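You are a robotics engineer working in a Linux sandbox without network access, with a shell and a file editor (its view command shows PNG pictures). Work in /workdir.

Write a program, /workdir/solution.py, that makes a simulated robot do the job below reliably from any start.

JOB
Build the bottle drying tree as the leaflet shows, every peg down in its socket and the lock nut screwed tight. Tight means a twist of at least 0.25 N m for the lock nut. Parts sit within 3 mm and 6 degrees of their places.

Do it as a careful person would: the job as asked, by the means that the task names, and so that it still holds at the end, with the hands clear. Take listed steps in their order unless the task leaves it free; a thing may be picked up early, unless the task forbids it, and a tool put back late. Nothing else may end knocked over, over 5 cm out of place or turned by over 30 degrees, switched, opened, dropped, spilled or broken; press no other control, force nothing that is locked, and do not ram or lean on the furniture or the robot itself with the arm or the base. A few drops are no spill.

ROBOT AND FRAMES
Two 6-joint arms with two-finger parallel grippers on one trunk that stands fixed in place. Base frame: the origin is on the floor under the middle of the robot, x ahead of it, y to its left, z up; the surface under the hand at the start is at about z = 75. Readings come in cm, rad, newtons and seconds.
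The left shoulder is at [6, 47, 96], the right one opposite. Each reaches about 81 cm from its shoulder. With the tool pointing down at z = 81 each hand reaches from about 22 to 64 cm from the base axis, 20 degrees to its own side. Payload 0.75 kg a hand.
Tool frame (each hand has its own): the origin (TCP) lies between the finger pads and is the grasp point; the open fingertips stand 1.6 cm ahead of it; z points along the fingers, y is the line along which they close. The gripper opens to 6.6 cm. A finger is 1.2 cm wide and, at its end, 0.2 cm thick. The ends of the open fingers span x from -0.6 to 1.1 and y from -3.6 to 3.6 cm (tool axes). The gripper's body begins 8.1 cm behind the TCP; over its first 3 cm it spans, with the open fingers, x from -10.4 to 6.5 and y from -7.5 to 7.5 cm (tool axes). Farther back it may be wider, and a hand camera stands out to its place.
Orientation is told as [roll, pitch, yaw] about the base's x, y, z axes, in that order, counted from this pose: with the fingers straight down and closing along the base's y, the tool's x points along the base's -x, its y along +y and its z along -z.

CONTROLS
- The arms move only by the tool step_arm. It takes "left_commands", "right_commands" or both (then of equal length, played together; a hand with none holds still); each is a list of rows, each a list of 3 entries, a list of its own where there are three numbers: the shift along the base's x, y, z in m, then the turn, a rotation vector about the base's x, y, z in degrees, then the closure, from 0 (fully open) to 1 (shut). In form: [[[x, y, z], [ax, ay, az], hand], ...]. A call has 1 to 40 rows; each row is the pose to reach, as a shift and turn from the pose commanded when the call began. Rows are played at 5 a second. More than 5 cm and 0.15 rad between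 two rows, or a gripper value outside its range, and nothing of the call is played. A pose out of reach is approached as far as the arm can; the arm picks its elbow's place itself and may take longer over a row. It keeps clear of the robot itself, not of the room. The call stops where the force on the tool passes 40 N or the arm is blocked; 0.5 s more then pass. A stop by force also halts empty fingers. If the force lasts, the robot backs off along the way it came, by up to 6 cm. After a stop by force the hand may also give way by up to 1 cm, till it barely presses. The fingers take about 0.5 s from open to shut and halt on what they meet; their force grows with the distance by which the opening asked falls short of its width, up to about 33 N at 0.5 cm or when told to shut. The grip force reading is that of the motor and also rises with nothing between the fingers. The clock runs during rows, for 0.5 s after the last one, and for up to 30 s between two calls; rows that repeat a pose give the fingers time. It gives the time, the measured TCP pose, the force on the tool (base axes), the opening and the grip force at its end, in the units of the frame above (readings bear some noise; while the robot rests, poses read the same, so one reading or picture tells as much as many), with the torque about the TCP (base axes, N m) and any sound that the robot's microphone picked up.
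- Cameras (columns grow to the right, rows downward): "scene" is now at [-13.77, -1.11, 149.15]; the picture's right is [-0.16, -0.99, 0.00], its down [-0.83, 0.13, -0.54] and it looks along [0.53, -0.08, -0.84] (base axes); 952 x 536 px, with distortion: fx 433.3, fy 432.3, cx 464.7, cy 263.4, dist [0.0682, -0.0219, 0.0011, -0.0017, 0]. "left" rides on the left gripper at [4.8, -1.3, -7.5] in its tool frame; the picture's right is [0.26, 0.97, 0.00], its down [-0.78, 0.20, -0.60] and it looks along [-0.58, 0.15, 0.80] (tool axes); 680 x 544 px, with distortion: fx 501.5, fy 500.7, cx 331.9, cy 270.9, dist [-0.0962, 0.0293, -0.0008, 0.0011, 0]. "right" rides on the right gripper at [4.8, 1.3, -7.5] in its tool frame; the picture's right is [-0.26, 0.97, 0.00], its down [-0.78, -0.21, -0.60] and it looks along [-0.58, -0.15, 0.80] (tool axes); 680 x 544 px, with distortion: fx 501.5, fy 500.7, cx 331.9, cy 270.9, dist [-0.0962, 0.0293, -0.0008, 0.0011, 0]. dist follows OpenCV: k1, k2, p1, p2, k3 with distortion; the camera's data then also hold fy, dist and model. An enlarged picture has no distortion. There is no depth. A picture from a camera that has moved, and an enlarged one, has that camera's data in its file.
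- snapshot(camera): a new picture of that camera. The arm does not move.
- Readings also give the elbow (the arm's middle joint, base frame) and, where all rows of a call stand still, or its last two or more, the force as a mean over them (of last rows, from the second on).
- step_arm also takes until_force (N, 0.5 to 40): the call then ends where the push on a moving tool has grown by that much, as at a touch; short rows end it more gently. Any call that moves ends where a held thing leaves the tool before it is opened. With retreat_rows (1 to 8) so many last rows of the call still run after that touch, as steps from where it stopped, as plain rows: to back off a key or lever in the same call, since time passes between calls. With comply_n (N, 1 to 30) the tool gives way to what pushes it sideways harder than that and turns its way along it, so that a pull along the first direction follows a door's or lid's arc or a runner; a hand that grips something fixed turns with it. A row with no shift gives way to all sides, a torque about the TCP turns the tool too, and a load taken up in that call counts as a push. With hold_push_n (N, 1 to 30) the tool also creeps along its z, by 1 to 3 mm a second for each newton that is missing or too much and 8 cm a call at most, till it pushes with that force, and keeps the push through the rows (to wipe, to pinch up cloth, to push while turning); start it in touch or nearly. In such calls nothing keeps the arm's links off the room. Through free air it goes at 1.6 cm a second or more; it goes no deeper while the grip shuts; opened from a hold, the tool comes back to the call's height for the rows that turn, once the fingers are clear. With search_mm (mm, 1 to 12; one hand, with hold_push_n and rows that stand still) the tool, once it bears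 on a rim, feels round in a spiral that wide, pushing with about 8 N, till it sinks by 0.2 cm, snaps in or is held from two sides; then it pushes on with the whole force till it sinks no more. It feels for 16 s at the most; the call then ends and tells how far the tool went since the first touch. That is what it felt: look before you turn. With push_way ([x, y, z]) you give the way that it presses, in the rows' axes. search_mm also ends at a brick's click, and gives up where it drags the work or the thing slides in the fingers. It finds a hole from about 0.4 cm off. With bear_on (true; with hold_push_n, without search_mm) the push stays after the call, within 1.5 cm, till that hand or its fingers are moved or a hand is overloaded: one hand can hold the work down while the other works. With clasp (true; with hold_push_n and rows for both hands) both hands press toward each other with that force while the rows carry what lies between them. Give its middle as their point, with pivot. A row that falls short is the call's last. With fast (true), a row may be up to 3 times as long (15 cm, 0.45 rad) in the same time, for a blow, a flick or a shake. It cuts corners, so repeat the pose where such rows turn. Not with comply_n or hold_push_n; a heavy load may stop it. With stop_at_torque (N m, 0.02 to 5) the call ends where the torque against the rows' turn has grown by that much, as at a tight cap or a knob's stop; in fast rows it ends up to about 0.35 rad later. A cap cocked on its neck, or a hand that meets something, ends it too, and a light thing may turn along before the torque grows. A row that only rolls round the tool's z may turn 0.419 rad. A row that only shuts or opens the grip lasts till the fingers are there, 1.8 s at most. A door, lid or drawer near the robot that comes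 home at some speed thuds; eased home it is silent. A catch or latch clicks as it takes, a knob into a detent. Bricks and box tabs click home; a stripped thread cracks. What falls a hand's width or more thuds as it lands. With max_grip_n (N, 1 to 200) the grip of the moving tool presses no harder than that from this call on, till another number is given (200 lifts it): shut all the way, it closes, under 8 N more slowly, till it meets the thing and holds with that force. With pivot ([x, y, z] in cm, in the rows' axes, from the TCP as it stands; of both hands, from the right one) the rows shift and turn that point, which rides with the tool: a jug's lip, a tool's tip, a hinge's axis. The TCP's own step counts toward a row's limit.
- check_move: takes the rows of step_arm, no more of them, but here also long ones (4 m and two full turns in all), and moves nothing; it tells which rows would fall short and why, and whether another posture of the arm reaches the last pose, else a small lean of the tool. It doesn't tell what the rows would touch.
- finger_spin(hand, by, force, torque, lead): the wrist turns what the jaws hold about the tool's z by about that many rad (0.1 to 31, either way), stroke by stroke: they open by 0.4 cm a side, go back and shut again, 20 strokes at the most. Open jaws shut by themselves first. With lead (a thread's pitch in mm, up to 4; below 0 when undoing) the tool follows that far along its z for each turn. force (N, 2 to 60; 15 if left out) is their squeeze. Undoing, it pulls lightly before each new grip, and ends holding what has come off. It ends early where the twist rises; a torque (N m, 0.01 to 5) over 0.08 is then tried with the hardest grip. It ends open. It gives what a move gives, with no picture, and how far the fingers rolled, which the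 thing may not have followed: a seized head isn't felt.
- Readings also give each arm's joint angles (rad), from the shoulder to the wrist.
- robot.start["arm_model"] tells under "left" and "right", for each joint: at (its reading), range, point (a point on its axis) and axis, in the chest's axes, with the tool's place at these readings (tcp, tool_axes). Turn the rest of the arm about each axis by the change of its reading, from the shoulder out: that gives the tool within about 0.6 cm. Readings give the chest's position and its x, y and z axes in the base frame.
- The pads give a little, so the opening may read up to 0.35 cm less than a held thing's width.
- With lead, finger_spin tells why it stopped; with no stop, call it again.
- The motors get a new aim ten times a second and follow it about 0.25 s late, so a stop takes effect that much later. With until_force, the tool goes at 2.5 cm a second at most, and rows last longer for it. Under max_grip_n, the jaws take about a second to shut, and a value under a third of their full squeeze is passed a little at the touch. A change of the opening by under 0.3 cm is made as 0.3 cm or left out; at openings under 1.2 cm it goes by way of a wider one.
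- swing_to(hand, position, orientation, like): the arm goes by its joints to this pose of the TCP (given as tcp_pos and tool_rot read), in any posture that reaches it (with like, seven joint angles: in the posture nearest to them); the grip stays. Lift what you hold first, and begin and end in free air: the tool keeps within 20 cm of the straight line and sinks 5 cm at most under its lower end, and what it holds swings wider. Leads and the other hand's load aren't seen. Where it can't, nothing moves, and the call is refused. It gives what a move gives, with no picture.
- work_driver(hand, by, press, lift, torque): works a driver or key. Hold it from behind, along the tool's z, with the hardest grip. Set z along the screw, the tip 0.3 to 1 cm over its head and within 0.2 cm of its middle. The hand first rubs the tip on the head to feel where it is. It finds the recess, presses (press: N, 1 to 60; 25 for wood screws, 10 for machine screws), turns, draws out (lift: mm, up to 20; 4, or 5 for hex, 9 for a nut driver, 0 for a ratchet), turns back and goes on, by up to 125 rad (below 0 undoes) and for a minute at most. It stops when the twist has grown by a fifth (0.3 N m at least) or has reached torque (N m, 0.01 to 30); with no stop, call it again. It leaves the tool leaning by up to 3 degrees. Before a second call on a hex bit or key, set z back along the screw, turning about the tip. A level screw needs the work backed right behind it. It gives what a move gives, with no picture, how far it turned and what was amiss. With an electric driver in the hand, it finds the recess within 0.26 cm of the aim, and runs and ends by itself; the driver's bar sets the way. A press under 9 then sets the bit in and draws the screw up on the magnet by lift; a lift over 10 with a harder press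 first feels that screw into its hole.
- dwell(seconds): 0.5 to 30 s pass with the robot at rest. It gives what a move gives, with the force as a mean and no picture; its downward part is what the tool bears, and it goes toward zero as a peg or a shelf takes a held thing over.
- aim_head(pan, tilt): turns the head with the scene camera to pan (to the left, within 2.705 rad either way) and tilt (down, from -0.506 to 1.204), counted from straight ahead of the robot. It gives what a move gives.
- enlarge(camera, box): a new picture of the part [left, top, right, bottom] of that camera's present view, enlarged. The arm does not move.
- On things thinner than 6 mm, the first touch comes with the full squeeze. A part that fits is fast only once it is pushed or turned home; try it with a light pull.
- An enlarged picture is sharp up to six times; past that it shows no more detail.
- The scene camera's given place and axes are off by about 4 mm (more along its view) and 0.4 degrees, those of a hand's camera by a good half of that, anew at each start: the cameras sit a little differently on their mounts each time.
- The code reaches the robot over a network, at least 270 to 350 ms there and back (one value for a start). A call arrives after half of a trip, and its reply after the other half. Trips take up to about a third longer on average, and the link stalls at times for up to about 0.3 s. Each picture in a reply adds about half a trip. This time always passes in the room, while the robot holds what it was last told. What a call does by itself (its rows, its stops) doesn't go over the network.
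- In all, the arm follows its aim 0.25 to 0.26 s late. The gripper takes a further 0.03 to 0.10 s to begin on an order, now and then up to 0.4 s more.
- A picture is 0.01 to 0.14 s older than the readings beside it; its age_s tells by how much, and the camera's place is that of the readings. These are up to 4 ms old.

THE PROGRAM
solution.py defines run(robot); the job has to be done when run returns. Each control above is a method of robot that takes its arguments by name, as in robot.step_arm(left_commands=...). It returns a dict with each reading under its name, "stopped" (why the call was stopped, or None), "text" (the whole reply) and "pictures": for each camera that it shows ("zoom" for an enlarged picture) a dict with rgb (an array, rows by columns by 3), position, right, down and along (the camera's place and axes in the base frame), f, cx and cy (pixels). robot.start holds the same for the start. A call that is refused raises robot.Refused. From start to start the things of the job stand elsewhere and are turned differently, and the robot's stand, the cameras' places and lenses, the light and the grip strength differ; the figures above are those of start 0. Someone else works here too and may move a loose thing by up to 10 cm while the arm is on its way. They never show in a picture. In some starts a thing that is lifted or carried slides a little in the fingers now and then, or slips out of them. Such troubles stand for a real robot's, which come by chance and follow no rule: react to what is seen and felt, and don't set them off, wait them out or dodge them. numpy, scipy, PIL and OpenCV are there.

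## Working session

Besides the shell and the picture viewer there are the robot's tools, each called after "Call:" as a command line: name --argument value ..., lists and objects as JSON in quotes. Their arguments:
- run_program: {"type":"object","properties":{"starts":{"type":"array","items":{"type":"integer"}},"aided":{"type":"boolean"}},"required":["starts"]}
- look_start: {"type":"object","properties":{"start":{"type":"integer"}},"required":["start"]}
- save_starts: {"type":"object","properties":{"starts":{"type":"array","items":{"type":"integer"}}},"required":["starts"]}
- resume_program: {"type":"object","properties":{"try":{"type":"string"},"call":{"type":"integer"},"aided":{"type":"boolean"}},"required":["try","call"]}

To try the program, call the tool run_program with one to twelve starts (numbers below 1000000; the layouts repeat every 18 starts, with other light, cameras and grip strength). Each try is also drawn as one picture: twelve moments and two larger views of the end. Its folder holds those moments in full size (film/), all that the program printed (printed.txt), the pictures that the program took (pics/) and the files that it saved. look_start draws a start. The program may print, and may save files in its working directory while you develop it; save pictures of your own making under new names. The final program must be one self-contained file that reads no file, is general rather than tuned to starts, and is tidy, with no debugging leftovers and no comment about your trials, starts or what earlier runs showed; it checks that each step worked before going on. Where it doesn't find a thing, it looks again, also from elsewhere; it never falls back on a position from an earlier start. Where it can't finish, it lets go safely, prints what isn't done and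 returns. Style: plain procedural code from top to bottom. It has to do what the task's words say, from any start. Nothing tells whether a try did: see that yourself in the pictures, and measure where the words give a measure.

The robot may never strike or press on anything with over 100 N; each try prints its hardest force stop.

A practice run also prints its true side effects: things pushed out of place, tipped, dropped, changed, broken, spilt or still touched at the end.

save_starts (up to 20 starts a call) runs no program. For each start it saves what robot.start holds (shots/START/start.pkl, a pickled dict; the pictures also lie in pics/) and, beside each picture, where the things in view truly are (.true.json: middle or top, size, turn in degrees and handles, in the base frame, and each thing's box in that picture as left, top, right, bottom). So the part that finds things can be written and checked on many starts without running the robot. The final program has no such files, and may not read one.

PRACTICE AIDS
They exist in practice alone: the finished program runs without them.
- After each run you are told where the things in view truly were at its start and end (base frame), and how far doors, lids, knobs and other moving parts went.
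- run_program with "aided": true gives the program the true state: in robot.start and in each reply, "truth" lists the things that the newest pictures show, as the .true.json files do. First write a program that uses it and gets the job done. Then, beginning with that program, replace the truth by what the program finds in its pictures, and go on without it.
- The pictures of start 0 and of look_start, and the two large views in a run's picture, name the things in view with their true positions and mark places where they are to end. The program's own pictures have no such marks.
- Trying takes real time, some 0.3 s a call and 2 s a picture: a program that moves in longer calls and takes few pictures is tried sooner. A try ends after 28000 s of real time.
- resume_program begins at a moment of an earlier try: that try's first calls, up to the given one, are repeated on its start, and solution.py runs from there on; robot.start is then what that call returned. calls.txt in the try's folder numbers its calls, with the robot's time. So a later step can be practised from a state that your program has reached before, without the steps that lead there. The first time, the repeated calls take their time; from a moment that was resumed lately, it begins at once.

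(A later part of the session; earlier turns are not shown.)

```bash
cd /workdir && cat src/00_head.py src/10_shapes.py src/18_belief.py
```

```text
"""Builds the bottle drying tree. Lengths are in cm, angles in rad, poses are 4 x 4 matrices."""
import functools
import itertools

import cv2
import numpy as np
from scipy.linalg import block_diag
from scipy.spatial import ConvexHull
from scipy.spatial.distance import cdist
from scipy.spatial.transform import Rotation

DEG = np.pi / 180
X, Y, Z = np.eye(3)


# ---------------------------------------------------------------- geometry

def unit(v):
    return np.asarray(v, float) / np.linalg.norm(v, axis=-1, keepdims=True)


def norm(v):
    return float(np.linalg.norm(v))


def rot(vector):
    return cv2.Rodrigues(np.asarray(vector, float))[0]


def rotvec(matrix):
    return Rotation.from_matrix(matrix[:3, :3]).as_rotvec()


def frame(position=(0, 0, 0), axes=np.eye(3)):
    pose = np.eye(4)
    pose[:3, :3], pose[:3, 3] = axes, position
    return pose


def spin(vector):
    return frame(axes=rot(vector))


def inv(pose):
    return frame(-pose[:3, 3] @ pose[:3, :3], pose[:3, :3].T)


def place(pose, points):
    return np.asarray(points, float) @ pose[:3, :3].T + pose[:3, 3]


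def nudge(pose, twist):
    """The pose shifted by twist[:3] and turned about its own origin by twist[3:], in base axes."""
    return frame(pose[:3, 3] + twist[:3], rot(twist[3:]) @ pose[:3, :3])


def twist_to(start, goal):
    return np.r_[goal[:3, 3] - start[:3, 3], rotvec(goal[:3, :3] @ start[:3, :3].T)]


def angle(a, b):
    return float(np.arccos(np.clip(unit(a) @ unit(b), -1, 1)))


def wrap(value, period=2 * np.pi):
    return (value + period / 2) % period - period / 2


def heading(vector):
    return float(np.arctan2(vector[1], vector[0]))


def turn_onto(a, b):
    """The least rotation that takes direction a to direction b."""
    axis = np.cross(a, b)
    return rot(axis / max(norm(axis), 1e-9) * angle(a, b))


# ---------------------------------------------------------------- the parts' shapes
# A shape holds edge samples (point, tangent and, on a tube's outline, its signed radius),
# convex solids (as planes) that hide what lies behind them, and balls to keep the hands off.

SIZE = dict(hub_r=2.0, hub_h=4.6, ring_r=1.85, ring_h=2.0, hole=1.03,
            lean=35 * DEG, mouth_out=4.0, mouth_up=2.91, socket_len=2.7, socket_r=0.95, bore_r=0.76,
            peg_r=0.6, tray_r=11.17, rim=0.4, rim_h=2.0, floor_h=0.55, collar_r=2.6, collar_h=2.0,
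            post=1.0, post_h=21.4, bevel=0.25, stud_r=0.47, stud_h=23.1,
            nut_r=2.25, nut_h=2.97, neck_r=1.67, neck_h=1.67, nut_bevel=0.3,
            rack_h=1.9, board_x=26.0, board_y=38.0, board_h=1.2)
PEG_LENGTH = {"long": 11.5, "short": 8.0}
FACES = 14


def circle(centre, axis, radius, count):
    turn = np.arange(count) * 2 * np.pi / count
    flat = np.c_[np.cos(turn), np.sin(turn), np.zeros(count)]
    return centre + radius * flat @ turn_onto(Z, axis).T


def hull(points):
    """The planes of the points' convex hull, padded to a common count."""
    planes = np.unique(ConvexHull(points).equations.round(5), axis=0)
    return planes[np.minimum(np.arange(FACES + 2), len(planes) - 1)]


def line_edges(a, b, step, radius=0.0):
    count = max(2, round(norm(np.subtract(b, a)) / step))
    share = (np.arange(count)[:, None] + 0.5) / count
    return np.c_[a + share * np.subtract(b, a), np.tile([*unit(np.subtract(b, a)), radius, step], (count, 1))]


def loop_edges(corners, step):
    return np.vstack([line_edges(a, b, step) for a, b in zip(corners, np.roll(corners, 1, 0))])


def circle_edges(centre, axis, radius, step):
    points = circle(centre, axis, radius, round(2 * np.pi * radius / step))
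    return np.c_[points, unit(np.cross(axis, points - centre)), np.tile([0, step], (len(points), 1))]


def make_shape(edges=(), solids=(), balls=()):
    return {"edges": np.vstack([np.zeros((0, 8)), *edges]),
            "solids": np.reshape(solids, (-1, FACES + 2, 4)),
            "balls": np.vstack([np.zeros((0, 4)), *balls])}


def join(*shapes):
    return {key: np.concatenate([shape[key] for shape in shapes]) for key in shapes[0]}


def moved(shape, pose):
    edges, solids, balls = (shape[key].copy() for key in ("edges", "solids", "balls"))
    edges[:, :3], edges[:, 3:6] = place(pose, edges[:, :3]), edges[:, 3:6] @ pose[:3, :3].T
    solids[..., :3] = solids[..., :3] @ pose[:3, :3].T
    solids[..., 3] -= solids[..., :3] @ pose[:3, 3]
    balls[:, :3] = place(pose, balls[:, :3])
    return {"edges": edges, "solids": solids, "balls": balls}


def tube(low, high, radius, step=0.25, ends=(True, True)):
    """An upright cylinder between two heights."""
    edges = [line_edges(low * Z, high * Z, step, side * radius) for side in (-1, 1)]
    edges += [circle_edges(z * Z, Z, radius, step) for z, shown in zip((low, high), ends) if shown]
    solid = hull(np.vstack([circle(z * Z, Z, radius, FACES) for z in (low, high)]))
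    ball = min(radius, 0.6, (high - low) / 2)
    heights = np.linspace(low + ball, high - ball, max(2, round((high - low) / 0.7)))
    rings = [circle(z * Z, Z, radius - ball, max(1, round(8 * (radius - ball)))) for z in heights]
    return make_shape(edges, [solid], [np.c_[ring, np.full(len(ring), ball)] for ring in rings])


def square(half, z):
    return np.array([[half, half, z], [-half, half, z], [-half, -half, z], [half, -half, z]])


def sleeve(radius, height):
    """A spacer ring or a hub's body; the origin is in the middle of its underside."""
    holes = [loop_edges(square(SIZE["hole"], z), 0.15) for z in (0.05, height - 0.03)]
    bow = np.linspace(-1, 1, 6) * np.arccos(SIZE["hole"] / radius)
    wall = np.array([[radius * np.cos(turn), radius * np.sin(turn), z] for turn in bow for z in (0.08, height - 0.03)])
    walls = [hull(place(spin(Z * turn * DEG), wall)) for turn in (0, 90, 180, 270)]
    return join(dict(tube(0.08, height - 0.03, radius), solids=np.array(walls)), make_shape(holes))


def socket_pose(colour, index):
    """A socket's mouth on its hub, with z pointing out of it."""
    turn = spin(Z * (index * 90 + (45 if colour == "green" else 0)) * DEG)
    return turn @ frame([SIZE["mouth_out"], 0, SIZE["mouth_up"]], rot(Y * SIZE["lean"]))


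def hub_shape(colour):
    socket = join(tube(-SIZE["socket_len"], 0, SIZE["socket_r"], 0.2),
                  make_shape([circle_edges(0 * Z, Z, SIZE["bore_r"], 0.15)]))
    return join(sleeve(SIZE["hub_r"], SIZE["hub_h"]), *[moved(socket, socket_pose(colour, i)) for i in range(4)])


def ring_shape():
    return sleeve(SIZE["ring_r"], SIZE["ring_h"])


def peg_shape(length):
    """A peg; the origin is in the middle of its lower end."""
    return tube(0.1, length - 0.1, SIZE["peg_r"], 0.25)


def nut_shape():
    top, neck, radius, bevel = (SIZE[key] for key in ("nut_h", "neck_h", "nut_r", "nut_bevel"))
    return join(tube(0, neck, SIZE["neck_r"], ends=(True, False)), tube(neck, top - bevel, radius),
                make_shape([circle_edges(top * Z, Z, radius - bevel, 0.25)]))


def base_shape():
    """The tray with its square post; the origin is in the middle of its underside."""
    radius, rim, half, top, bevel = (SIZE[key] for key in ("tray_r", "rim_h", "post", "post_h", "bevel"))
    foot, shoulder, crown = square(half, SIZE["collar_h"]), square(half, top), square(half - bevel, top + bevel)
    edges = [circle_edges(z * Z, Z, r, 0.7) for z, r in ((0.13, radius), (rim, radius), (rim, radius - SIZE["rim"]))]
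    edges += [line_edges(a, b, 0.35) for a, b in zip(foot, shoulder)]
    edges += [loop_edges(foot, 0.25), loop_edges(shoulder, 0.15)]
    wall = np.c_[circle((rim - 0.4) * Z, Z, radius - 0.3, 90), np.full(90, 0.4)]
    post = np.c_[np.linspace(SIZE["collar_h"] * Z, (top - 1) * Z, 24), np.full(24, 1.4 * half)]
    floor = hull(np.vstack([circle(z * Z, Z, radius, FACES) for z in (0, SIZE["floor_h"])]))
    return join(make_shape(edges, [floor, hull(np.vstack([foot, shoulder, crown]))], [wall, post]),
                tube(SIZE["floor_h"], SIZE["collar_h"] - 0.28, SIZE["collar_r"], 0.3),
                tube(top + bevel, SIZE["stud_h"], SIZE["stud_r"], 0.2, (False, True)))


def box_corners(xs, ys, zs):
    return np.array([[x, y, z] for x in xs for y in ys for z in zs], float)


def slab(half_x, half_y, low, high, step):
    """A box about the z axis, with balls along its upper edges."""
    loops = [square(1.0, z) * [half_x, half_y, 1] for z in (low, high)]
    ball = min((high - low) / 2, 0.6)
    rim = loop_edges(square(1.0, high - ball) * [half_x - ball, half_y - ball, 1], 1.2)[:, :3]
    return make_shape([loop_edges(loop, step) for loop in loops], [hull(np.vstack(loops))], [np.c_[rim, np.full(len(rim), ball)]])


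def rack_holes(kind):
    return [np.array([x, y, 0]) for x in ((-2.75, 2.75) if kind == "long" else (0,)) for y in (-6.6, -2.2, 2.2, 6.6)]


def rack_shape(kind):
    return slab(4.35 if kind == "long" else 1.55, 8.5, 0, SIZE["rack_h"], 0.5)


def leaflet_shape():
    """The sheet, leaning back; the origin is in the middle of its foot."""
    grid = np.array([[x, y, -0.8, 0.8] for x in np.linspace(-14.5, 14.5, 15) for y in np.linspace(-20.5, 20.5, 21)])
    sheet = join(slab(14.85, 21, -0.3, 0, 1.2), make_shape(balls=[grid]))
    return moved(sheet, spin(-Y * 61 * DEG) @ frame([14.85, 0, 0]))


def gripper_blocks(hand, width):
    """The corners of the gripper's convex blocks in its tool frame; the fingers come first."""
    blocks = []
    for side in (-1, 1):
        tip = box_corners((-0.6, 0.6), side * (width / 2 + np.array([0, 0.2])), [1.6])
        heel = box_corners((-3.0, 2.7), side * (width / 2 + np.array([0.5, 2.6])), [-4.9, -7.5])
        blocks.append(np.vstack([tip, heel]))
    lens = 1.3 * SIDE[hand]
    return blocks + [box_corners((-3.0, 2.7), (-7.5, 7.5), (-7.4, -10.5)),
                     box_corners((-4.3, 1.8), (-2.5, 2.5), (-8.1, -22)),
                     box_corners((-11.8, -4), (-2.2, 2.2), (-9, -13.8)),
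                     box_corners((2.7, 5.9), (lens - 1, lens + 1), (-6.7, -8.9))]



# ---------------------------------------------------------------- what is believed
# One Kalman filter holds the arms' joint errors, the cameras' mounts and the poses of all things.
# An item has six numbers in it: a shift and a turn from its anchor, which rides on its parent.

def doubt(shift, turn, pivot=np.eye(4)):
    """A pose's covariance from its errors along (cm) and about (degrees) the axes of a frame on it."""
    axes = pivot[:3, :3]
    both = np.block([[axes, np.cross(pivot[:3, 3], axes.T).T], [0 * axes, axes]])
    return both @ np.diag(np.r_[np.ones(3) * shift, np.ones(3) * turn * DEG] ** 2) @ both.T


def new_slot(job, cov):
    count = len(job["mean"])
    job["mean"], job["cov"] = np.r_[job["mean"], np.zeros(6)], block_diag(job["cov"], cov)
    return slice(count, count + 6)


def clear_slot(job, slot, cov):
    job["mean"][slot], job["cov"][slot], job["cov"][:, slot] = 0, 0, 0
    job["cov"][slot, slot] = cov


def new_item(job, parent, anchor, cov, **fields):
    return dict(fields, parent=parent, anchor=anchor, slot=new_slot(job, cov))


def attach(job, item, parent, pose, cov):
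    """Starts the item anew at this pose, riding on the parent."""
    item.update(parent=parent, anchor=inv(pose_of(job, parent)) @ pose)
    clear_slot(job, item["slot"], cov)


def loosen(job, item, cov):
    job["cov"][item["slot"], item["slot"]] += cov


def joint_error(job, arm):
    return job["mean"][arm["offset"]] + job["mean"][arm["wobble"]]


def joints_of(job, arm):
    return arm["read"] + joint_error(job, arm)


def pose_of(job, item):
    if item is None:
        return np.eye(4)
    if "hand" in item:
        return forward(item["hand"], joints_of(job, item))
    twist = job["mean"][item["slot"]]
    return pose_of(job, item["parent"]) @ item["anchor"] @ frame(twist[:3], rot(twist[3:]))


def screws(job, item):
    """How the item moves (at the base's origin, and its turn) with each of the filter's numbers."""
    if item is None:
        return np.zeros((6, len(job["mean"])))
    if "hand" in item:
        motion = screws(job, None)
        _, ways, points = links(item["hand"], joints_of(job, item))
        motion[:, item["offset"]] = motion[:, item["wobble"]] = np.c_[np.cross(points, ways), ways].T
        return motion
    motion = screws(job, item["parent"])
    ways = (pose_of(job, item["parent"]) @ item["anchor"])[:3, :3].T
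    motion[:, item["slot"]] = np.block([[ways, 0 * ways], [np.cross(pose_of(job, item)[:3, 3], ways), ways]]).T
    return motion


def scatter(job, item, other, point):
    """The error to expect, along each base axis, between two items at a point."""
    motion = screws(job, item) - screws(job, other)
    motion = motion[:3] + np.cross(motion[3:].T, point).T
    return np.sqrt(np.diag(motion @ job["cov"] @ motion.T))
```

```bash
cd /workdir && cat src/30_motion.py src/35_planning.py src/40_steps.py
```

```text
# ---------------------------------------------------------------- moving the arms
# Joint angles are the true ones unless they are called "read" or "aim".

WOBBLE = np.diag(np.array([0.001, 0.0015, 0.0015, 0.002, 0.002, 0.002]) ** 2)
OPENING = 6.6


class Trouble(Exception):
    """A step has not worked."""


def check(condition, trouble):
    if not condition:
        raise Trouble(trouble)


def read_pose(reply, hand):
    return frame(reply[hand + "_tcp_pos"], Rotation.from_euler("xyz", reply[hand + "_tool_rot"]).as_matrix() @ TOOL_DOWN)


def take_in(job, reply):
    for hand, arm in job["arms"].items():
        read = backward(hand, read_pose(reply, hand))
        if np.abs(read - arm["read"]).max() > 0.05:
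            clear_slot(job, arm["wobble"], WOBBLE)
        else:
            job["cov"][arm["wobble"], arm["wobble"]] += np.diag(np.minimum(np.abs(read - arm["read"]), 0.0005) ** 2)
        arm.update(read=read, width=reply[hand + "_grip_width"])
    job["reply"] = reply
    return reply


def new_job(robot):
    job = {"robot": robot, "mean": np.zeros(0), "cov": np.zeros((0, 0)), "all": [], "things": [], "arms": {}, "cameras": {},
           "tight": False}
    for hand in SIDE:
        arm = job["arms"][hand] = {
            "hand": hand, "read": np.zeros(6), "aim": None, "ways": np.ones(6), "lag": np.zeros((2, 6)), "closure": 0.0,
            "calibrated": False,
            "offset": new_slot(job, np.diag((np.array([1, 1, 1, 3, 3, 3]) * DEG) ** 2)), "wobble": new_slot(job, WOBBLE)}
        mount = inv(read_pose(robot.start, hand)) @ told_pose(robot.start["pictures"][hand])
        job["cameras"][hand] = new_item(job, arm, mount, doubt(0.15, 0.25))
    job["cameras"]["scene"] = new_item(job, None, np.eye(4), doubt([0.35, 0.35, 0.6], 0.4))
    take_in(job, robot.start)
    new_things(job)
    return job


def look(job, name, around=None, radius=0.0):
    """A view of that camera; given a point, an enlarged one that reaches by the radius round it."""
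    camera = job["cameras"][name]
    if around is None:
        return make_view(job, camera, job["robot"].snapshot(camera=name)["pictures"][name])
    whole = job["overview"]
    follow(job, [whole])
    pixel, depth = project(whole, around)
    size = np.array(whole["rgb"].shape[1::-1])
    half = size / 2 * np.clip(2 * radius * whole["focal"][1] / depth[0] / size[1], 1 / 6, 1)
    middle = np.clip(pixel[0], half, size - half)
    box = [int(value) for value in (*(middle - half), *(middle + half))]
    return make_view(job, camera, job["robot"].enlarge(camera=name, box=box)["pictures"]["zoom"])


def aim_head(job, pan, tilt):
    take_in(job, job["robot"].aim_head(pan=pan, tilt=tilt))
    picture, camera = job["robot"].snapshot(camera="scene")["pictures"]["scene"], job["cameras"]["scene"]
    camera["anchor"] = told_pose(picture)
    job["overview"] = make_view(job, camera, picture)


def aim_for(job, arm, joints, ways):
    learnt = np.where(ways > 0, arm["lag"][0], arm["lag"][1])
    return joints - joint_error(job, arm) + friction_lag(arm["hand"], joints, ways) + learnt


def swing(job, arm, joints):
    """Goes through free air by the robot's own planning, after which the arm's aim is known."""
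    arm["ways"] = np.where(joints > joints_of(job, arm), 1.0, -1.0)
    aim = aim_for(job, arm, joints, arm["ways"])
    pose = forward(arm["hand"], aim)
    take_in(job, job["robot"].swing_to(
        hand=arm["hand"], position=pose[:3, 3].tolist(), like=np.insert(aim, 2, 0).tolist(),
        orientation=Rotation.from_matrix(pose[:3, :3] @ TOOL_DOWN).as_euler("xyz").tolist()))
    arm["aim"] = aim


def play(job, arm, aims, **options):
    """Plays joint aims as rows, with more rows between those that lie too far apart."""
    hand, rows = arm["hand"], []
    for start, end in zip([arm["aim"], *aims], aims):
        step = twist_to(forward(hand, start), forward(hand, end))
        count = int(max(norm(step[:3]) / 4.4, norm(step[3:]) / 0.135)) + 1
        rows += list(np.linspace(start, end, count + 1)[1:])
    for batch in np.array_split(rows, (len(rows) - 1) // 40 + 1):
        twists = [twist_to(forward(hand, arm["aim"]), forward(hand, aim)) for aim in batch]
        commands = [[(twist[:3] / 100).tolist(), (twist[3:] / DEG).tolist(), arm["closure"]] for twist in twists]
        reply = take_in(job, job["robot"].step_arm(**{hand + "_commands": commands}, **options))
        arm["aim"] = batch[-1]
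        if reply["stopped"]:
            arm["aim"] = arm["read"].copy()
            raise Trouble(f"the {hand} arm was stopped: {reply['stopped']}")


def glide(job, arm, path, free=True, **options):
    """Follows joint angles, one set a row, leading each joint by its friction. In free air it learns that lead."""
    aims, last, moving = [], joints_of(job, arm), np.zeros(6, bool)
    for joints in path:
        going = np.abs(joints - last) > 0.0012
        arm["ways"] = np.where(going, np.sign(joints - last), arm["ways"])
        last, moving = np.where(going, joints, last), moving | going
        aims.append(np.where(moving, aim_for(job, arm, joints, arm["ways"]), arm["aim"]))
    play(job, arm, aims + aims[-1:], **options)
    if free:
        miss = np.clip(path[-1] - joints_of(job, arm), -0.01, 0.01) * moving
        arm["lag"] += 0.7 * miss * [arm["ways"] > 0, arm["ways"] < 0]


def line(job, arm, goal, pace=0.6, start=None):
    """The joint angles along a straight way to a pose, pace cm a row."""
    start = pose_of(job, arm) if start is None else start
    twist = twist_to(start, goal)
    count = int(max(norm(twist[:3]), 25 * norm(twist[3:])) / pace) + 1
    return [backward(arm["hand"], nudge(start, twist * (i + 1) / count)) for i in range(count)]


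def go(job, arm, goal, pace=0.6, **options):
    glide(job, arm, line(job, arm, goal, pace), **options)


def bear(job, arm, poses, forces, point, **options):
    """Follows tool poses, one a row, while a point of the tool exerts a force (N, along the base's axes)."""
    path = [backward(arm["hand"], pose) for pose in poses]
    forces = np.broadcast_to(forces, (len(path), 3))
    glide(job, arm, [joints + give(arm["hand"], joints, force, point) for joints, force in zip(path, forces)], False, **options)


def settle(job, arm, goal, within=0.1, point=(0, 0, 0), tries=6):
    """Corrects the arm till a point of the tool is that near to where the goal has it; gives the miss."""
    for attempt in range(tries + 1):
        pose = pose_of(job, arm)
        miss = max(norm(place(pose, point) - place(goal, point)), 8 * norm(twist_to(pose, goal)[3:]))
        if miss < within or attempt == tries:
            return miss
        glide(job, arm, line(job, arm, goal, 1.0))


def set_grip(job, arm, width, **options):
    arm["closure"] = float(np.clip(1 - width / OPENING, 0, 1))
    play(job, arm, [arm["aim"]] * 2, **options)


# ---------------------------------------------------------------- planning

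PAD = np.array([0, 0, 0.7])


def other_arm(job, arm):
    return job["arms"]["left" if arm["hand"] == "right" else "right"]


def surroundings(job, arm, but=()):
    """What this arm has to keep off, and what it carries (in its tool frame), as balls."""
    balls, load, tool = [], [np.zeros((0, 4))], inv(pose_of(job, arm))
    other, left_out = other_arm(job, arm), set(map(id, but))
    for thing in job["things"]:
        if rides_on(thing, arm):
            load.append(moved(thing["shape"], tool @ pose_of(job, thing))["balls"][::3])
        elif id(thing) not in left_out:
            balls.append(moved(thing["shape"], pose_of(job, thing))["balls"])
    if id(other) not in left_out:
        pose, _, points = links(other["hand"], joints_of(job, other))
        knobs = [(0, y, -8.5) for y in (-5, 0, 5)] + [(-9, 0, -11.5), (3.5, 0, -8), (0, 0, -3), (-1, 0, -14)]
        knobs = np.vstack([place(pose, knobs), np.linspace(points[2], points[3], 7)])
        balls.append(np.c_[knobs, np.full(len(knobs), 4.0)])
    return {"hand": arm["hand"], "balls": np.vstack(balls), "load": np.vstack(load), "board": pose_of(job, job["board"])}


def floor_under(room, points):
    """The height of what lies under points: the board, the table, unknown things far out, or the robot's stand."""
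    local = np.abs(place(inv(room["board"]), points))
    out = np.maximum(local[:, 0] - SIZE["board_x"], local[:, 1] - SIZE["board_y"])
    floor = room["board"][2, 3] - SIZE["board_h"] * (out > 0.4) + np.clip(1.3 * (local[:, 1] - SIZE["board_y"] - 14), 0, 24)
    return np.where(points[:, 0] < 17, np.maximum(floor, 90), floor)


@functools.cache
def gripper_body(hand, width):
    blocks = gripper_blocks(hand, width)
    return np.vstack(blocks), np.array([hull(block) for block in blocks])


def clearance(room, pose, width, loaded=False):
    """The least gap between the gripper at this pose, and perhaps its load, and the surroundings."""
    corners, solids = gripper_body(room["hand"], round(width, 1))
    corners, balls = place(pose, corners), room["balls"]
    gaps = [np.min(corners[:, 2] - floor_under(room, corners)), 6.0]
    local = place(inv(pose), balls[:, :3])
    near = np.all(np.abs(local - [-3, 0, -5]) < [14, 13, 21], axis=1)
    if near.any():
        reach = (solids[..., :3] @ local[near].T + solids[..., 3:]).max(1)
        gaps.append(np.min(reach - balls[near, 3]))
    if loaded and len(room["load"]):
        load = place(pose, room["load"][:, :3])
        gaps.append(np.min(load[:, 2] - room["load"][:, 3] - floor_under(room, load)))
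        if near.any():
            gaps.append(np.min(cdist(load, balls[near, :3]) - balls[near, 3] - room["load"][:, 3:]))
    return float(min(gaps))


def ease(hand, pose):
    """How far, in rad, the arm at this pose is from the nearest of its limits."""
    joints = backward(hand, pose)
    wrist = pose[:3, 3] - HAND * pose[:3, 2] - shoulder(hand)
    short = min(UPPER + FORE - norm(wrist), norm(wrist[:2]) - 14, 0)
    return float(min(np.min(joints - LOWEST), np.min(HIGHEST - joints))) + short / 10


def merit(room, pose, width, needed=0.25):
    """Rates a pose by its reach and clearance: 0 where both are ample, below -10 where it can't be taken."""
    reach = ease(room["hand"], pose)
    if reach < 0:
        return -20 + 10 * reach
    gap = clearance(room, pose, width) - needed
    return -20 + gap if gap < 0 else -2 * np.exp(-reach / 0.12) - 2 * np.exp(-gap / 0.4)


def arc(start, goal, first, last, count):
    """Joint angles from start to goal, easing in and out, with the shoulder drawn up on the way."""
    t = np.linspace(0, 1, count + 1)[1:, None]
    lift = 3 * t * (1 - t) * ((1 - t) * first + t * last)
    return start + (3 - 2 * t) * t * t * (goal - start) - lift * np.eye(6)[1]


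def way_out(room, pose, width):
    """Joint angles along the shortest straight way from a tight place into the open."""
    least, back = clearance(room, pose, width, True), -pose[:3, 2]
    home = unit((shoulder(room["hand"]) - pose[:3, 3]) * [1, 1, 0])
    ways = [(min(least, 3), [pose])]
    for way in (back, Z, home, back + Z, back + home, Z + home):
        poses, gap = [pose], least
        while gap < 3 and len(poses) < 10:
            poses = poses + [frame(1.3 * unit(way)) @ poses[-1]]
            gap = clearance(room, poses[-1], width, True)
            if gap < least - 0.15 or ease(room["hand"], poses[-1]) < -0.05:
                break
            ways.append((min(gap, 3) - 0.03 * len(poses), poses))
    return [backward(room["hand"], step) for step in max(ways, key=lambda way: way[0])[1]]


def route(room, begin, goal, width):
    """Joint angles along the lowest arc that is clear, leaving and entering tight places straight; None if there is none."""
    hand = room["hand"]
    leave, enter = (way_out(room, pose, width) for pose in (begin, goal))
    start, end = leave[-1], enter[-1]
    wanted = min(2.5, *(clearance(room, forward(hand, joints), width, True) - 0.1 for joints in (start, end)))
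    best, chosen = min(wanted, 0.6), None
    for lifts in sorted(itertools.product((0, 0.12, 0.3, 0.55, 0.9), repeat=2), key=sum):
        poses = [forward(hand, joints) for joints in (start, *arc(start, end, *lifts, 10))]
        steps = [twist_to(a, b) for a, b in zip(poses, poses[1:])]
        count = int(10 * max(max(norm(step[:3]) / 3.6, norm(step[3:]) / 0.12) for step in steps)) + 3
        path = arc(start, end, *lifts, 2 * count)
        gap = min(clearance(room, forward(hand, joints), width, True) for joints in path)
        if gap >= best and path[:, 1].min() > LOWEST[1]:
            best, chosen = gap, [*leave[1:], *path[1::2], *enter[::-1]]
            if gap >= wanted:
                break
    return chosen


def rest_pose(hand):
    return frame([28, -56 * SIDE[hand], 108], tool_axes(-0.4 * SIDE[hand], 0))


def travel(job, arm, goal, may_ask=True):
    """Takes the tool to a pose by a clear way; if need be, the other arm makes room first."""
    check(ease(arm["hand"], goal) > -0.1, f"a pose is out of the {arm['hand']} arm's reach")
    other, room = other_arm(job, arm), surroundings(job, arm)
    begin, path = pose_of(job, arm), None
    for stops in ([], [frame(18 * Z) @ begin], [rest_pose(arm["hand"])], [frame(10 * Z) @ begin, frame(10 * Z) @ goal]):
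        if path is None and all(ease(arm["hand"], stop) > 0 for stop in stops):
            legs = [route(room, a, b, arm["width"]) for a, b in zip([begin, *stops], [*stops, goal])]
            path = sum(legs, []) if all(legs) else None
    crowded = norm(pose_of(job, other)[:3, 3] - goal[:3, 3]) < 12
    if may_ask and (path is None or crowded):
        travel(job, other, rest_pose(other["hand"]), False)
        return travel(job, arm, goal, False)
    check(path is not None, f"there is no clear way for the {arm['hand']} arm")
    glide(job, arm, path)


# ---------------------------------------------------------------- looking

def observe(job, names, needed=(), around=None, radius=7.0, enough=0.58):
    """Takes a picture with each camera and fits all parts to them; the scene camera enlarges round a point.

    Tells whether the pictures agree with the belief, and show the needed things."""
    views = [look(job, name, around if name == "scene" else None, radius) for name in names]
    parts = [thing for thing in job["things"] if is_part(thing)]
    held = [[part] for part in parts if "hand" in part["parent"]]
    groups = [[part for part in parts if "hand" not in part["parent"]], *held]
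    result = None
    for wanted in (0.74, 0.68, enough):
        result = fit(job, views, groups, result and result["mean"])
        if agreement(parts) > max(wanted, enough) and result["surprise"] < 80 and all(one["match"] > 0.5 for one in needed):
            adopt(job, result)
            return True
    return False


def gaze(job, arm, point, azimuth, tilt, distance):
    """The tool pose that puts a point into the open part of the hand camera's view."""
    axes = tool_axes(azimuth, tilt)
    lens = job["cameras"][arm["hand"]]["anchor"][:3, 3]
    return frame(point - axes @ (lens + distance * unit([-0.5, -0.1 * SIDE[arm["hand"]], 0.86])), axes)


def watch(job, arm, point, distance=26, slant=30):
    """Sets a hand where its camera has the point in view, at about that tilt of the tool in degrees."""
    room, toward = surroundings(job, arm), heading(point - shoulder(arm["hand"]))
    goals = [(merit(room, pose, OPENING, 2.5) - abs(turn) / 100 - abs(tilt - slant) / 100 - extra / 10, tilt, turn, extra, pose)
             for tilt in range(-10, 46, 10) for turn in (-25, 0, 25) for extra in (0, 6)
             for pose in [gaze(job, arm, point, toward + turn * DEG, tilt * DEG, distance + extra)]]
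    if max(goals)[0] > -10 and norm(twist_to(pose_of(job, arm), max(goals)[-1])) > 2:
        travel(job, arm, max(goals)[-1], False)
    if arm["closure"] and held_by(job, arm) is None:
        set_grip(job, arm, OPENING)


def held_by(job, arm):
    return next((thing for thing in job["things"] if thing["parent"] is arm), None)


def rest(job):
    for hand, arm in job["arms"].items():
        if norm(twist_to(pose_of(job, arm), rest_pose(hand))) > 2:
            travel(job, arm, rest_pose(hand))


def hunt(job, with_hands=True):
    """Looks for all lost things: over the whole board, then closer, then with the hands' cameras."""
    board = pose_of(job, job["board"])
    find_lost(job, [look(job, "scene", place(board, [-7, y, z]), 23) for y, z in ((-27, 3), (0, 6), (25, 3))], 0.6)
    if missing(job):
        find_lost(job, [look(job, "scene", place(board, [x, y, 2]), 13) for x in (-19, 0) for y in (-34, -12, 12, 34)], 0.55)
    for y, x in itertools.product((-26, -8, 8, 26), (-17, 0)):
        if missing(job) and with_hands:
            arm = job["arms"]["left" if y > 0 else "right"]
            rest(job)
            watch(job, arm, place(board, [x, y, 0]), 34, -10)
            find_lost(job, [look(job, arm["hand"])], 0.55)


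def survey(job):
    """Clears the view and finds the board with the things on it."""
    for hand, arm in job["arms"].items():
        swing(job, arm, backward(hand, rest_pose(hand)))
    for pan, tilt in ((-0.1, 0.8), (0.1, 0.7), (-0.3, 0.7), (0, 0.95)):
        aim_head(job, pan, tilt)
        find_at_patches(job, [job["overview"]], [job["base"]], 0.4)
        if not job["base"]["lost"]:
            find_board(job)
            hunt(job, False)
            break
    check(not job["base"]["lost"], "the base is not found")


def calibrate(job, arm):
    """Learns the arm's joint errors from three views of the base in different postures."""
    point = pose_of(job, job["base"])[:3, 3] + 9 * Z
    toward, views = heading(point - shoulder(arm["hand"])), 0
    for turn, tilt in ((0, 15), (-28, 25), (28, 25), (0, 35), (-14, 10), (14, 10)):
        goal = gaze(job, arm, point, toward + turn * DEG, tilt * DEG, 36)
        if views < 3 and merit(surroundings(job, arm), goal, OPENING, 3) > -10:
            travel(job, arm, goal)
            loosen(job, job["base"], doubt(0, [0, 0, 3]))
            views += observe(job, [arm["hand"]], [job["base"]], enough=0.66)
    travel(job, arm, rest_pose(arm["hand"]))
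    check(views >= 2, f"the {arm['hand']} camera does not find the base")
    arm["calibrated"] = True
```

```bash
cd /workdir && cat src/50_handling.py src/60_pegs.py
```

```text
# ---------------------------------------------------------------- taking and letting go

WIDTH = {"ring": 3.7, "red": 4.0, "green": 4.0, "long": 1.2, "short": 1.2, "nut": 4.5, "base": 0.95}
FULL_GRIP = 200


def grip_at(height, azimuth, tilt):
    """The tool's pose in a part's frame, with the pads on the part's axis."""
    return frame(height * Z, tool_axes(azimuth, tilt)) @ frame(-PAD)


def grip_of(job, arm, part):
    return inv(pose_of(job, part)) @ pose_of(job, arm)


def origin_in_tool(job, arm, part):
    return inv(grip_of(job, arm, part))[:3, 3]


def grips(arm, part):
    return abs(arm["width"] + 0.15 - WIDTH[part["kind"]]) < 0.45


def height_over(job, part, mouth):
    return place(inv(mouth), pose_of(job, part)[:3, 3])[2]


def jostle(job, thing, shift=0.2, turn=2.0):
    """Allows for the thing, or what it rides on, having been shifted and turned a little on the board."""
    while thing["parent"] is not job["board"]:
        thing = thing["parent"]
    loosen(job, thing, doubt([shift, shift, 0.01], [0.05, 0.05, turn]))


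def seek(job, arm, thing):
    """Gives up the belief in a thing's place; a single part on the board is looked for with the hand's camera."""
    single = thing["parent"] is job["board"] and thing is not job["base"]
    if single:
        watch(job, arm, pose_of(job, thing)[:3, 3], 28, 0)
    mislay(job, thing)
    if single:
        find_at_patches(job, [look(job, arm["hand"])], [thing], 0.6)


def approach(job, arm, thing, grip, opening, cameras):
    """Looks at the thing from close by and brings the open fingers round it."""
    set_grip(job, arm, opening)
    travel(job, arm, pose_of(job, thing) @ grip @ frame(-5.5 * Z))
    jostle(job, thing)
    if not observe(job, cameras, [thing]):
        seek(job, arm, thing)
        raise Trouble(f"the {NAME[thing['kind']]} is not where it was")
    for back, within in ((2.5, 0.2), (0, 0.12)):
        goal = pose_of(job, thing) @ grip @ frame(-back * Z)
        go(job, arm, goal)
        settle(job, arm, goal, within, PAD, 3)


def shut_on(job, arm, part):
    """Shuts the fingers, which centre the part between them; it then rides on the hand."""
    set_grip(job, arm, 0)
    check(grips(arm, part), f"the fingers have missed the {NAME[part['kind']]}")
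    pads, tool = grip_of(job, arm, part) @ frame(PAD), pose_of(job, arm)
    axis, point = pads[2, :3], place(inv(pads), pads[2, 3] * Z)
    centring = frame(point * [1, 0, 1], turn_onto(axis, axis * [1, 0, 1])) @ frame(-point)
    attach(job, part, arm, tool @ frame(PAD) @ centring @ inv(pads), doubt([0.15, 0.04, 0.15], [1.5, 3, 1.5], pads))
    loosen(job, part, doubt(0, [0, 0, 4]))


def pick(job, arm, part, grip, opening):
    approach(job, arm, part, grip, opening, [arm["hand"]])
    part["haunts"] = [haunt(job, part["parent"], pose_of(job, part))]
    shut_on(job, arm, part)
    part["taken at"] = pose_of(job, arm)
    go(job, arm, frame(3.5 * Z) @ part["taken at"], free=False)
    check(grips(arm, part), f"the {NAME[part['kind']]} has slipped out of the fingers")


def put_back(job, arm):
    """Sets a held part down where it was taken."""
    part = held_by(job, arm)
    travel(job, arm, frame(3.5 * Z) @ part["taken at"])
    go(job, arm, frame(0.1 * Z) @ part["taken at"], 0.3, free=False)
    set_grip(job, arm, min(WIDTH[part["kind"]] + 2, OPENING))
    set_lost(job, part, True)
    go(job, arm, pose_of(job, arm) @ frame(-5 * Z))


def look_at_held(job, arm, part, cameras=("left", "right")):
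    """Finds how the part sits in the fingers, in which it may have slid."""
    check(grips(arm, part), f"the {NAME[part['kind']]} has slipped out of the fingers")
    for slack in (1, 5):
        loosen(job, part, slack ** 2 * doubt([0.1, 0.02, 0.1], [0.5, 2, 0.5], grip_of(job, arm, part) @ frame(PAD)))
        if observe(job, cameras, [part], pose_of(job, part)[:3, 3]):
            return
    raise Trouble(f"the {NAME[part['kind']]} is not seen at its place")


def hover(job, arm, part, pose):
    goal = pose @ grip_of(job, arm, part)
    go(job, arm, goal, 0.4)
    settle(job, arm, goal, 0.1, origin_in_tool(job, arm, part), 3)


def press(job, arm, part, poses, forces):
    """Leads the held part through poses, pressing it down with these forces."""
    grip = grip_of(job, arm, part)
    bear(job, arm, [pose @ grip for pose in poses], -np.outer(forces, Z), origin_in_tool(job, arm, part))


# ---------------------------------------------------------------- rings and hubs

GRIP_HEIGHT = {"ring": 1.4, "red": 3.7, "green": 3.7}
THICKNESS = {"ring": SIZE["ring_h"], "red": SIZE["hub_h"], "green": SIZE["hub_h"]}


def stack_top(job):
    return SIZE["collar_h"] + sum(THICKNESS.get(thing["kind"], 0) for thing in job["all"] if thing["placed"])


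def on_post(job, height, yaw=0.0):
    return pose_of(job, job["base"]) @ frame(height * Z, rot(Z * yaw))


def way_down(job, room, kind, grip):
    """The best of a part's four turns on the post: a rating, the turn, and how low the hand can guide the part."""
    ways, toward = [], heading(on_post(job, 0)[:3, 3] - shoulder(room["hand"]))
    for yaw in np.arange(4) * 90 * DEG:
        low, rating = SIZE["stud_h"] + 1.2, 0.0
        for height in np.linspace(low, stack_top(job) + 0.15, 14):
            tool = on_post(job, height, yaw) @ grip
            reach = ease(room["hand"], tool)
            if reach < 0.02 or clearance(room, tool, WIDTH[kind] + 1.2) < 0.45:
                break
            low, rating = height, min(rating, -2 * np.exp(-reach / 0.12))
        fall, askew = low - stack_top(job), abs(wrap(heading(tool[:3, 2]) - toward))
        ways.append((rating - 0.2 * fall - 0.5 * max(0, fall - 4) - askew - 20 * (low > SIZE["post_h"] - 2), yaw, low))
    return max(ways)


def plan_sleeve(job, arm, kind):
    """Chooses a part of the kind and the grip on it."""
    room, plans = surroundings(job, arm), []
    azimuths = np.arange(45 if kind == "red" else 0, 360, 10 if kind == "ring" else 90)
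    for azimuth, tilt in itertools.product(azimuths * DEG, np.arange(25, 61, 5) * DEG):
        grip, down = grip_at(GRIP_HEIGHT[kind], azimuth, tilt), None
        for part in job["things"]:
            if part["kind"] == kind and not part["placed"]:
                rating = min(merit(room, pose_of(job, part) @ grip @ frame(-back * Z), OPENING) for back in (0, 5.5))
                if rating > -10:
                    down = down or way_down(job, room, kind, grip)
                    plans.append((rating + down[0] - abs(tilt - 0.7), len(plans), part, grip))
    check(plans and max(plans)[0] > -20, f"no {NAME[kind]} is found within reach")
    return max(plans)[2:]


def show_ring(job, arm, ring):
    """Holds the ring so that the head's camera looks through its square hole, to learn its turn in the fingers."""
    room, grip, eye, goals = surroundings(job, arm), grip_of(job, arm, ring), job["overview"]["pose"][:3, 3], []
    hole = place(inv(grip), square(SIZE["hole"], SIZE["ring_h"]))
    for x, y, yaw, aside in itertools.product((30, 36), (-26, -18), np.arange(0, 360, 15) * DEG, (0.35, 0.45, 0.55)):
        point = np.array([x, y, BOARD_TOP + 19])
        tool = frame(point, turn_onto(Z, unit(eye - point) * (1 - aside) + Z * aside) @ rot(Z * yaw)) @ grip
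        if not hidden(hole, place(inv(tool), eye), gripper_body(arm["hand"], WIDTH["ring"])[1][2:]).any():
            wrist = backward(arm["hand"], tool)[3:]
            goals.append((merit(room, tool, WIDTH["ring"], 3) - 0.3 * (abs(wrist[0]) + abs(wrist[2])) - aside, len(goals), tool))
    if goals and max(goals)[0] > -10:
        travel(job, arm, max(goals)[2])
        look_at_held(job, arm, ring, ["right", "scene"])


def slip_on(job, arm, part, yaw):
    """Presses the part over the post's bevel, in a light grip in which it can shift to fit; tells whether it is on."""
    crown = on_post(job, SIZE["post_h"], yaw)
    hover(job, arm, part, frame(0.7 * Z) @ crown)
    press(job, arm, part, [frame(height * Z) @ crown for height in (0.3, 0.1, 0)], (0, 0, 2))
    set_grip(job, arm, 0, max_grip_n=7)
    press(job, arm, part, [crown] * 8, range(3, 11))
    set_grip(job, arm, 0, max_grip_n=FULL_GRIP)
    height = height_over(job, part, crown)
    if height < -0.4:
        press(job, arm, part, [frame((height - depth) * Z) @ crown for depth in (0, 0.3, 0.6, 0.9)], [5] * 4)
    return height_over(job, part, crown) < min(height - 0.5, -0.9)


def put_sleeve(job, kind):
    arm, base = job["arms"]["right"], job["base"]
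    watch(job, job["arms"]["left"], on_post(job, SIZE["stud_h"])[:3, 3])
    if held_by(job, arm) is None:
        pick(job, arm, *plan_sleeve(job, arm, kind), OPENING)
    part = held_by(job, arm)
    if kind == "ring":
        show_ring(job, arm, part)
    rating, yaw, low = way_down(job, surroundings(job, arm), kind, grip_of(job, arm, part))
    part["haunts"].append(haunt(job, base, on_post(job, stack_top(job), yaw), True))
    for _ in range(2 if rating > -20 else 0):
        travel(job, arm, on_post(job, SIZE["stud_h"] + 1.2, yaw) @ grip_of(job, arm, part))
        jostle(job, base, 0.1, 1)
        look_at_held(job, arm, part)
        if slip_on(job, arm, part, yaw):
            return lower_sleeve(job, arm, part, yaw, low)
        go(job, arm, on_post(job, SIZE["stud_h"] + 1.2, yaw) @ grip_of(job, arm, part), free=False)
    put_back(job, arm)
    raise Trouble(f"the {NAME[kind]} does not go over the post")


def lower_sleeve(job, arm, part, yaw, low):
    """Guides the part down the post as far as the hand can go, lets go and looks whether it is on the stack."""
    try:
        if low < height_over(job, part, on_post(job, 0)):
            go(job, arm, on_post(job, low, yaw) @ grip_of(job, arm, part), free=False)
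    finally:
        set_grip(job, arm, WIDTH[part["kind"]] + 1.2)
        part["haunts"].append(haunt(job, job["base"], on_post(job, height_over(job, part, on_post(job, 0)), yaw)))
        attach(job, part, job["base"], on_post(job, stack_top(job), yaw), doubt([0.03, 0.03, 0.1], [0.3, 0.3, 1.5]))
        go(job, arm, pose_of(job, arm) @ frame(-6 * Z))
        watch(job, arm, pose_of(job, part)[:3, 3])
        jostle(job, part, 0.3, 3)
        part["placed"] = observe(job, ["right", "left", "scene"], [part], pose_of(job, part)[:3, 3], 12)
        set_lost(job, part, not part["placed"])
    check(part["placed"], f"the {NAME[part['kind']]} is not down on the stack")


# ---------------------------------------------------------------- turning the base
# The base is too heavy for the grip on its stud to turn it at rest, but turns easily while it is swayed.

STUD_OPENING, STUD_GRIP = 2.6, 21.95


def top_hub(job):
    hubs = [thing for thing in job["all"] if thing["placed"] and thing["kind"] in ("red", "green")]
    return max(hubs, key=lambda hub: pose_of(job, hub)[2, 3])


def turned(job, yaw):
    """The motion of all that turns with the base."""
    return on_post(job, 0, yaw) @ inv(on_post(job, 0))


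def plan_turn(job, arm, turn):
    """As much of the turn as the hand can make at a go, and its pose on the stud; None if that is little."""
    tree, plans = [other_arm(job, arm), *group_of(job, job["base"])], []
    among_pegs = surroundings(job, arm, [thing for thing in tree if thing.get("kind") not in PEG_LENGTH])
    beside, foot = surroundings(job, arm, tree), on_post(job, 0)[:3, 3]
    for part in np.sign(turn) * np.arange(min(abs(turn), 110 * DEG), 14 * DEG, -10 * DEG):
        for tilt, aside in itertools.product(np.arange(25, 61, 5) * DEG, np.arange(-20, 21, 10) * DEG):
            azimuth = heading(foot - shoulder(arm["hand"])) + aside - part / 2
            tool = frame(foot) @ grip_at(STUD_GRIP + 0.9 * np.cos(tilt) + 0.6 * np.sin(tilt), azimuth, tilt)
            stages = [(among_pegs, 0), (among_pegs, part / 3), (beside, part / 2 - aside), (beside, part)]
            rating = min(merit(room, turned(job, yaw) @ tool @ frame(-back * Z), STUD_OPENING, 0.4)
                         for room, yaw in stages for back in (0, 5.5))
            plans.append((rating - 0.5 * abs(tilt - 0.8) - 0.5 * abs(aside), len(plans), part, tool))
        if max(plans)[0] > -1.2:
            return max(plans)[2:]
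    return max(plans)[2:] if plans and max(plans)[0] > -10 else None


def swing_round(job, arm, turn):
    """Swings the hand round the stud, bearing some of the base's weight and swaying it from side to side."""
    A, N, LIFT, PUSH = DBG['sway']
    phases = np.arange(10 * round(abs(turn) * N / (60 * DEG)) + 11) * np.pi / 5
    swell = np.clip(np.minimum(phases, phases[-1] - phases) / np.pi, 0, 1)
    shares = np.cumsum(np.cos(phases - 0.3) ** 2 * (swell > 0.9))
    side, tool = unit(np.cross(Z, on_post(job, 0)[:3, 3] - shoulder(arm["hand"]))), pose_of(job, arm)
    poses = [frame(sway * side) @ turned(job, yaw) @ tool for sway, yaw in zip(A * swell * np.sin(phases), turn * shares / shares[-1])]
    bear(job, arm, poses, swell[:, None] * (np.outer(PUSH * np.sign(np.cos(phases)), side) + LIFT * Z), PAD)


def find_turn(job, start, turn):
    """Looks by how much of the angle the base has turned from its pose at the start."""
    base, view = job["base"], look(job, "left")
    yaws = np.linspace(0, turn, int(abs(turn) / (7 * DEG)) + 2)
    ways = [(start @ spin(Z * yaw), doubt([0.5, 0.5, 0.02], [0.1, 0.1, 3])) for yaw in yaws]
    fix(job, [view], base, job["board"], *best_of(job, view, base, job["board"], ways)[1:])
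    check(observe(job, ["right", "scene"], [base, top_hub(job)], on_post(job, 10)[:3, 3], 16), "the base is not seen after its turn")


def turn_base(job, arm, turn, tool):
    base = job["base"]
    watch(job, other_arm(job, arm), on_post(job, stack_top(job) - 2)[:3, 3], 36)
    approach(job, arm, base, inv(on_post(job, 0)) @ tool, STUD_OPENING, ["right", "left"])
    start = on_post(job, 0)
    try:
        set_grip(job, arm, 0)
        check(grips(arm, base), "the fingers have missed the stud")
        swing_round(job, arm, turn)
    finally:
        set_grip(job, arm, STUD_OPENING)
        go(job, arm, pose_of(job, arm) @ frame(-5.5 * Z), free=False)
    find_turn(job, start, turn)


# ---------------------------------------------------------------- pegs

PEG_DEPTH, PEG_OPENING = 2.3, 3.0


def in_socket(job, hub, index, height, yaw=0.0):
    """A peg's pose with its end this far out of the socket's mouth."""
    return pose_of(job, hub) @ socket_pose(hub["kind"], index) @ frame(height * Z, rot(Z * yaw))


def bearing(job, hub, index):
    """By how much a socket faces past the left shoulder, anticlockwise."""
    ahead = heading(in_socket(job, hub, index, 0)[:3, 2]) - heading(shoulder("left") - on_post(job, 0)[:3, 3])
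    return (ahead + 25 * DEG) % (2 * np.pi) - 25 * DEG


def present_socket(job, hub):
    """Turns the base clockwise till a free socket faces the left arm; gives that socket."""
    arm, filled = job["arms"]["right"], [peg["socket"] for peg in job["all"] if peg["parent"] is hub and peg["placed"]]
    for _ in range(8):
        ahead, index = min((bearing(job, hub, index), index) for index in range(4) if index not in filled)
        plan = plan_turn(job, arm, -1.1 * ahead) if ahead > 25 * DEG else None
        if plan is None:
            return index
        turn_base(job, arm, *plan)
    raise Trouble("the base does not turn")


def way_in(job, room, hub, index, grip):
    """The best turn of a peg in this grip about its own axis for going into the socket: a rating and the turn."""
    ways = []
    for yaw in np.arange(0, 360, 15) * DEG:
        tools = [in_socket(job, hub, index, height, yaw) @ grip for height in (-PEG_DEPTH, 2.5)]
        ways.append((min(merit(room, tool, PEG_OPENING) for tool in tools) - 0.5 * abs(tools[0][2, 1]), yaw))
    return max(ways)


def plan_peg(job, arm, kind, hub, index):
    """Chooses a peg and the grip on it."""
    room, plans = surroundings(job, arm, [other_arm(job, arm)]), []
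    for tilt in np.arange(0, 31, 5) * DEG:
        entry = way_in(job, room, hub, index, grip_at(PEG_LENGTH[kind] - 1.2, 0, tilt))[0]
        for peg in job["things"]:
            if peg["kind"] == kind and not peg["placed"]:
                pose = pose_of(job, peg)
                for turn in np.arange(-40, 41, 20) * DEG:
                    azimuth = heading(pose[:3, 3] - shoulder(arm["hand"])) + turn - heading(pose[:3, 0])
                    grip = grip_at(PEG_LENGTH[kind] - 1.2, azimuth, tilt)
                    rating = min(merit(room, pose @ grip @ frame(-back * Z), PEG_OPENING) for back in (0, 5.5))
                    plans.append((rating + entry - 3 * tilt - 0.3 * abs(turn), len(plans), peg, grip))
    check(plans and max(plans)[0] > -20, f"no {NAME[kind]} is found within reach")
    return max(plans)[2:]


def put_peg(job, kind):
    arm, hub = job["arms"]["left"], top_hub(job)
    index = present_socket(job, hub)
    if held_by(job, arm) is None:
        pick(job, arm, *plan_peg(job, arm, kind, hub, index), PEG_OPENING)
    peg = held_by(job, arm)
    peg["socket"], yaw = index, way_in(job, surroundings(job, arm, [other_arm(job, arm)]), hub, index, grip_of(job, arm, peg))[1]
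    travel(job, arm, in_socket(job, hub, index, 2.0, yaw) @ grip_of(job, arm, peg))
    watch(job, other_arm(job, arm), in_socket(job, hub, index, 2)[:3, 3], 30)
    for _ in range(3):
        for height in (1.0, 0.4):
            look_at_held(job, arm, peg)
            hover(job, arm, peg, in_socket(job, hub, index, height, yaw))
        go(job, arm, in_socket(job, hub, index, -1.2, yaw) @ grip_of(job, arm, peg), 0.35, free=False)
        if height_over(job, peg, in_socket(job, hub, index, 0)) < -0.65:
            return seat_peg(job, arm, peg, hub, yaw)
        go(job, arm, in_socket(job, hub, index, 2.0, yaw) @ grip_of(job, arm, peg), free=False)
        jostle(job, hub, 0.3, 3)
    raise Trouble("the peg does not go into its socket")


def seat_peg(job, arm, peg, hub, yaw):
    """Pushes the peg to the bottom of its socket, lets go and looks whether it is down."""
    index, grip = peg["socket"], grip_of(job, arm, peg)
    peg["haunts"].append(haunt(job, hub, in_socket(job, hub, index, -PEG_DEPTH, yaw), True))
    for attempt in range(3):
        if attempt:
            approach(job, arm, peg, grip, PEG_OPENING, ["left", "right"])
            shut_on(job, arm, peg)
        go(job, arm, in_socket(job, hub, index, -PEG_DEPTH - 0.15 - 0.4 * attempt, yaw) @ grip_of(job, arm, peg), 0.25, free=False)
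        set_grip(job, arm, PEG_OPENING)
        attach(job, peg, hub, in_socket(job, hub, index, -PEG_DEPTH, yaw), doubt([0.03, 0.03, 0.5], [1.5, 1.5, 0.01]))
        go(job, arm, pose_of(job, arm) @ frame(-4 * Z))
        jostle(job, hub)
        if not observe(job, ["left", "right"], [peg]):
            set_lost(job, peg, True)
            raise Trouble("the peg is not seen in its socket")
        if height_over(job, peg, in_socket(job, hub, index, -PEG_DEPTH)) < 0.25:
            peg["placed"] = True
            return
    raise Trouble("the peg does not go down in its socket")
```

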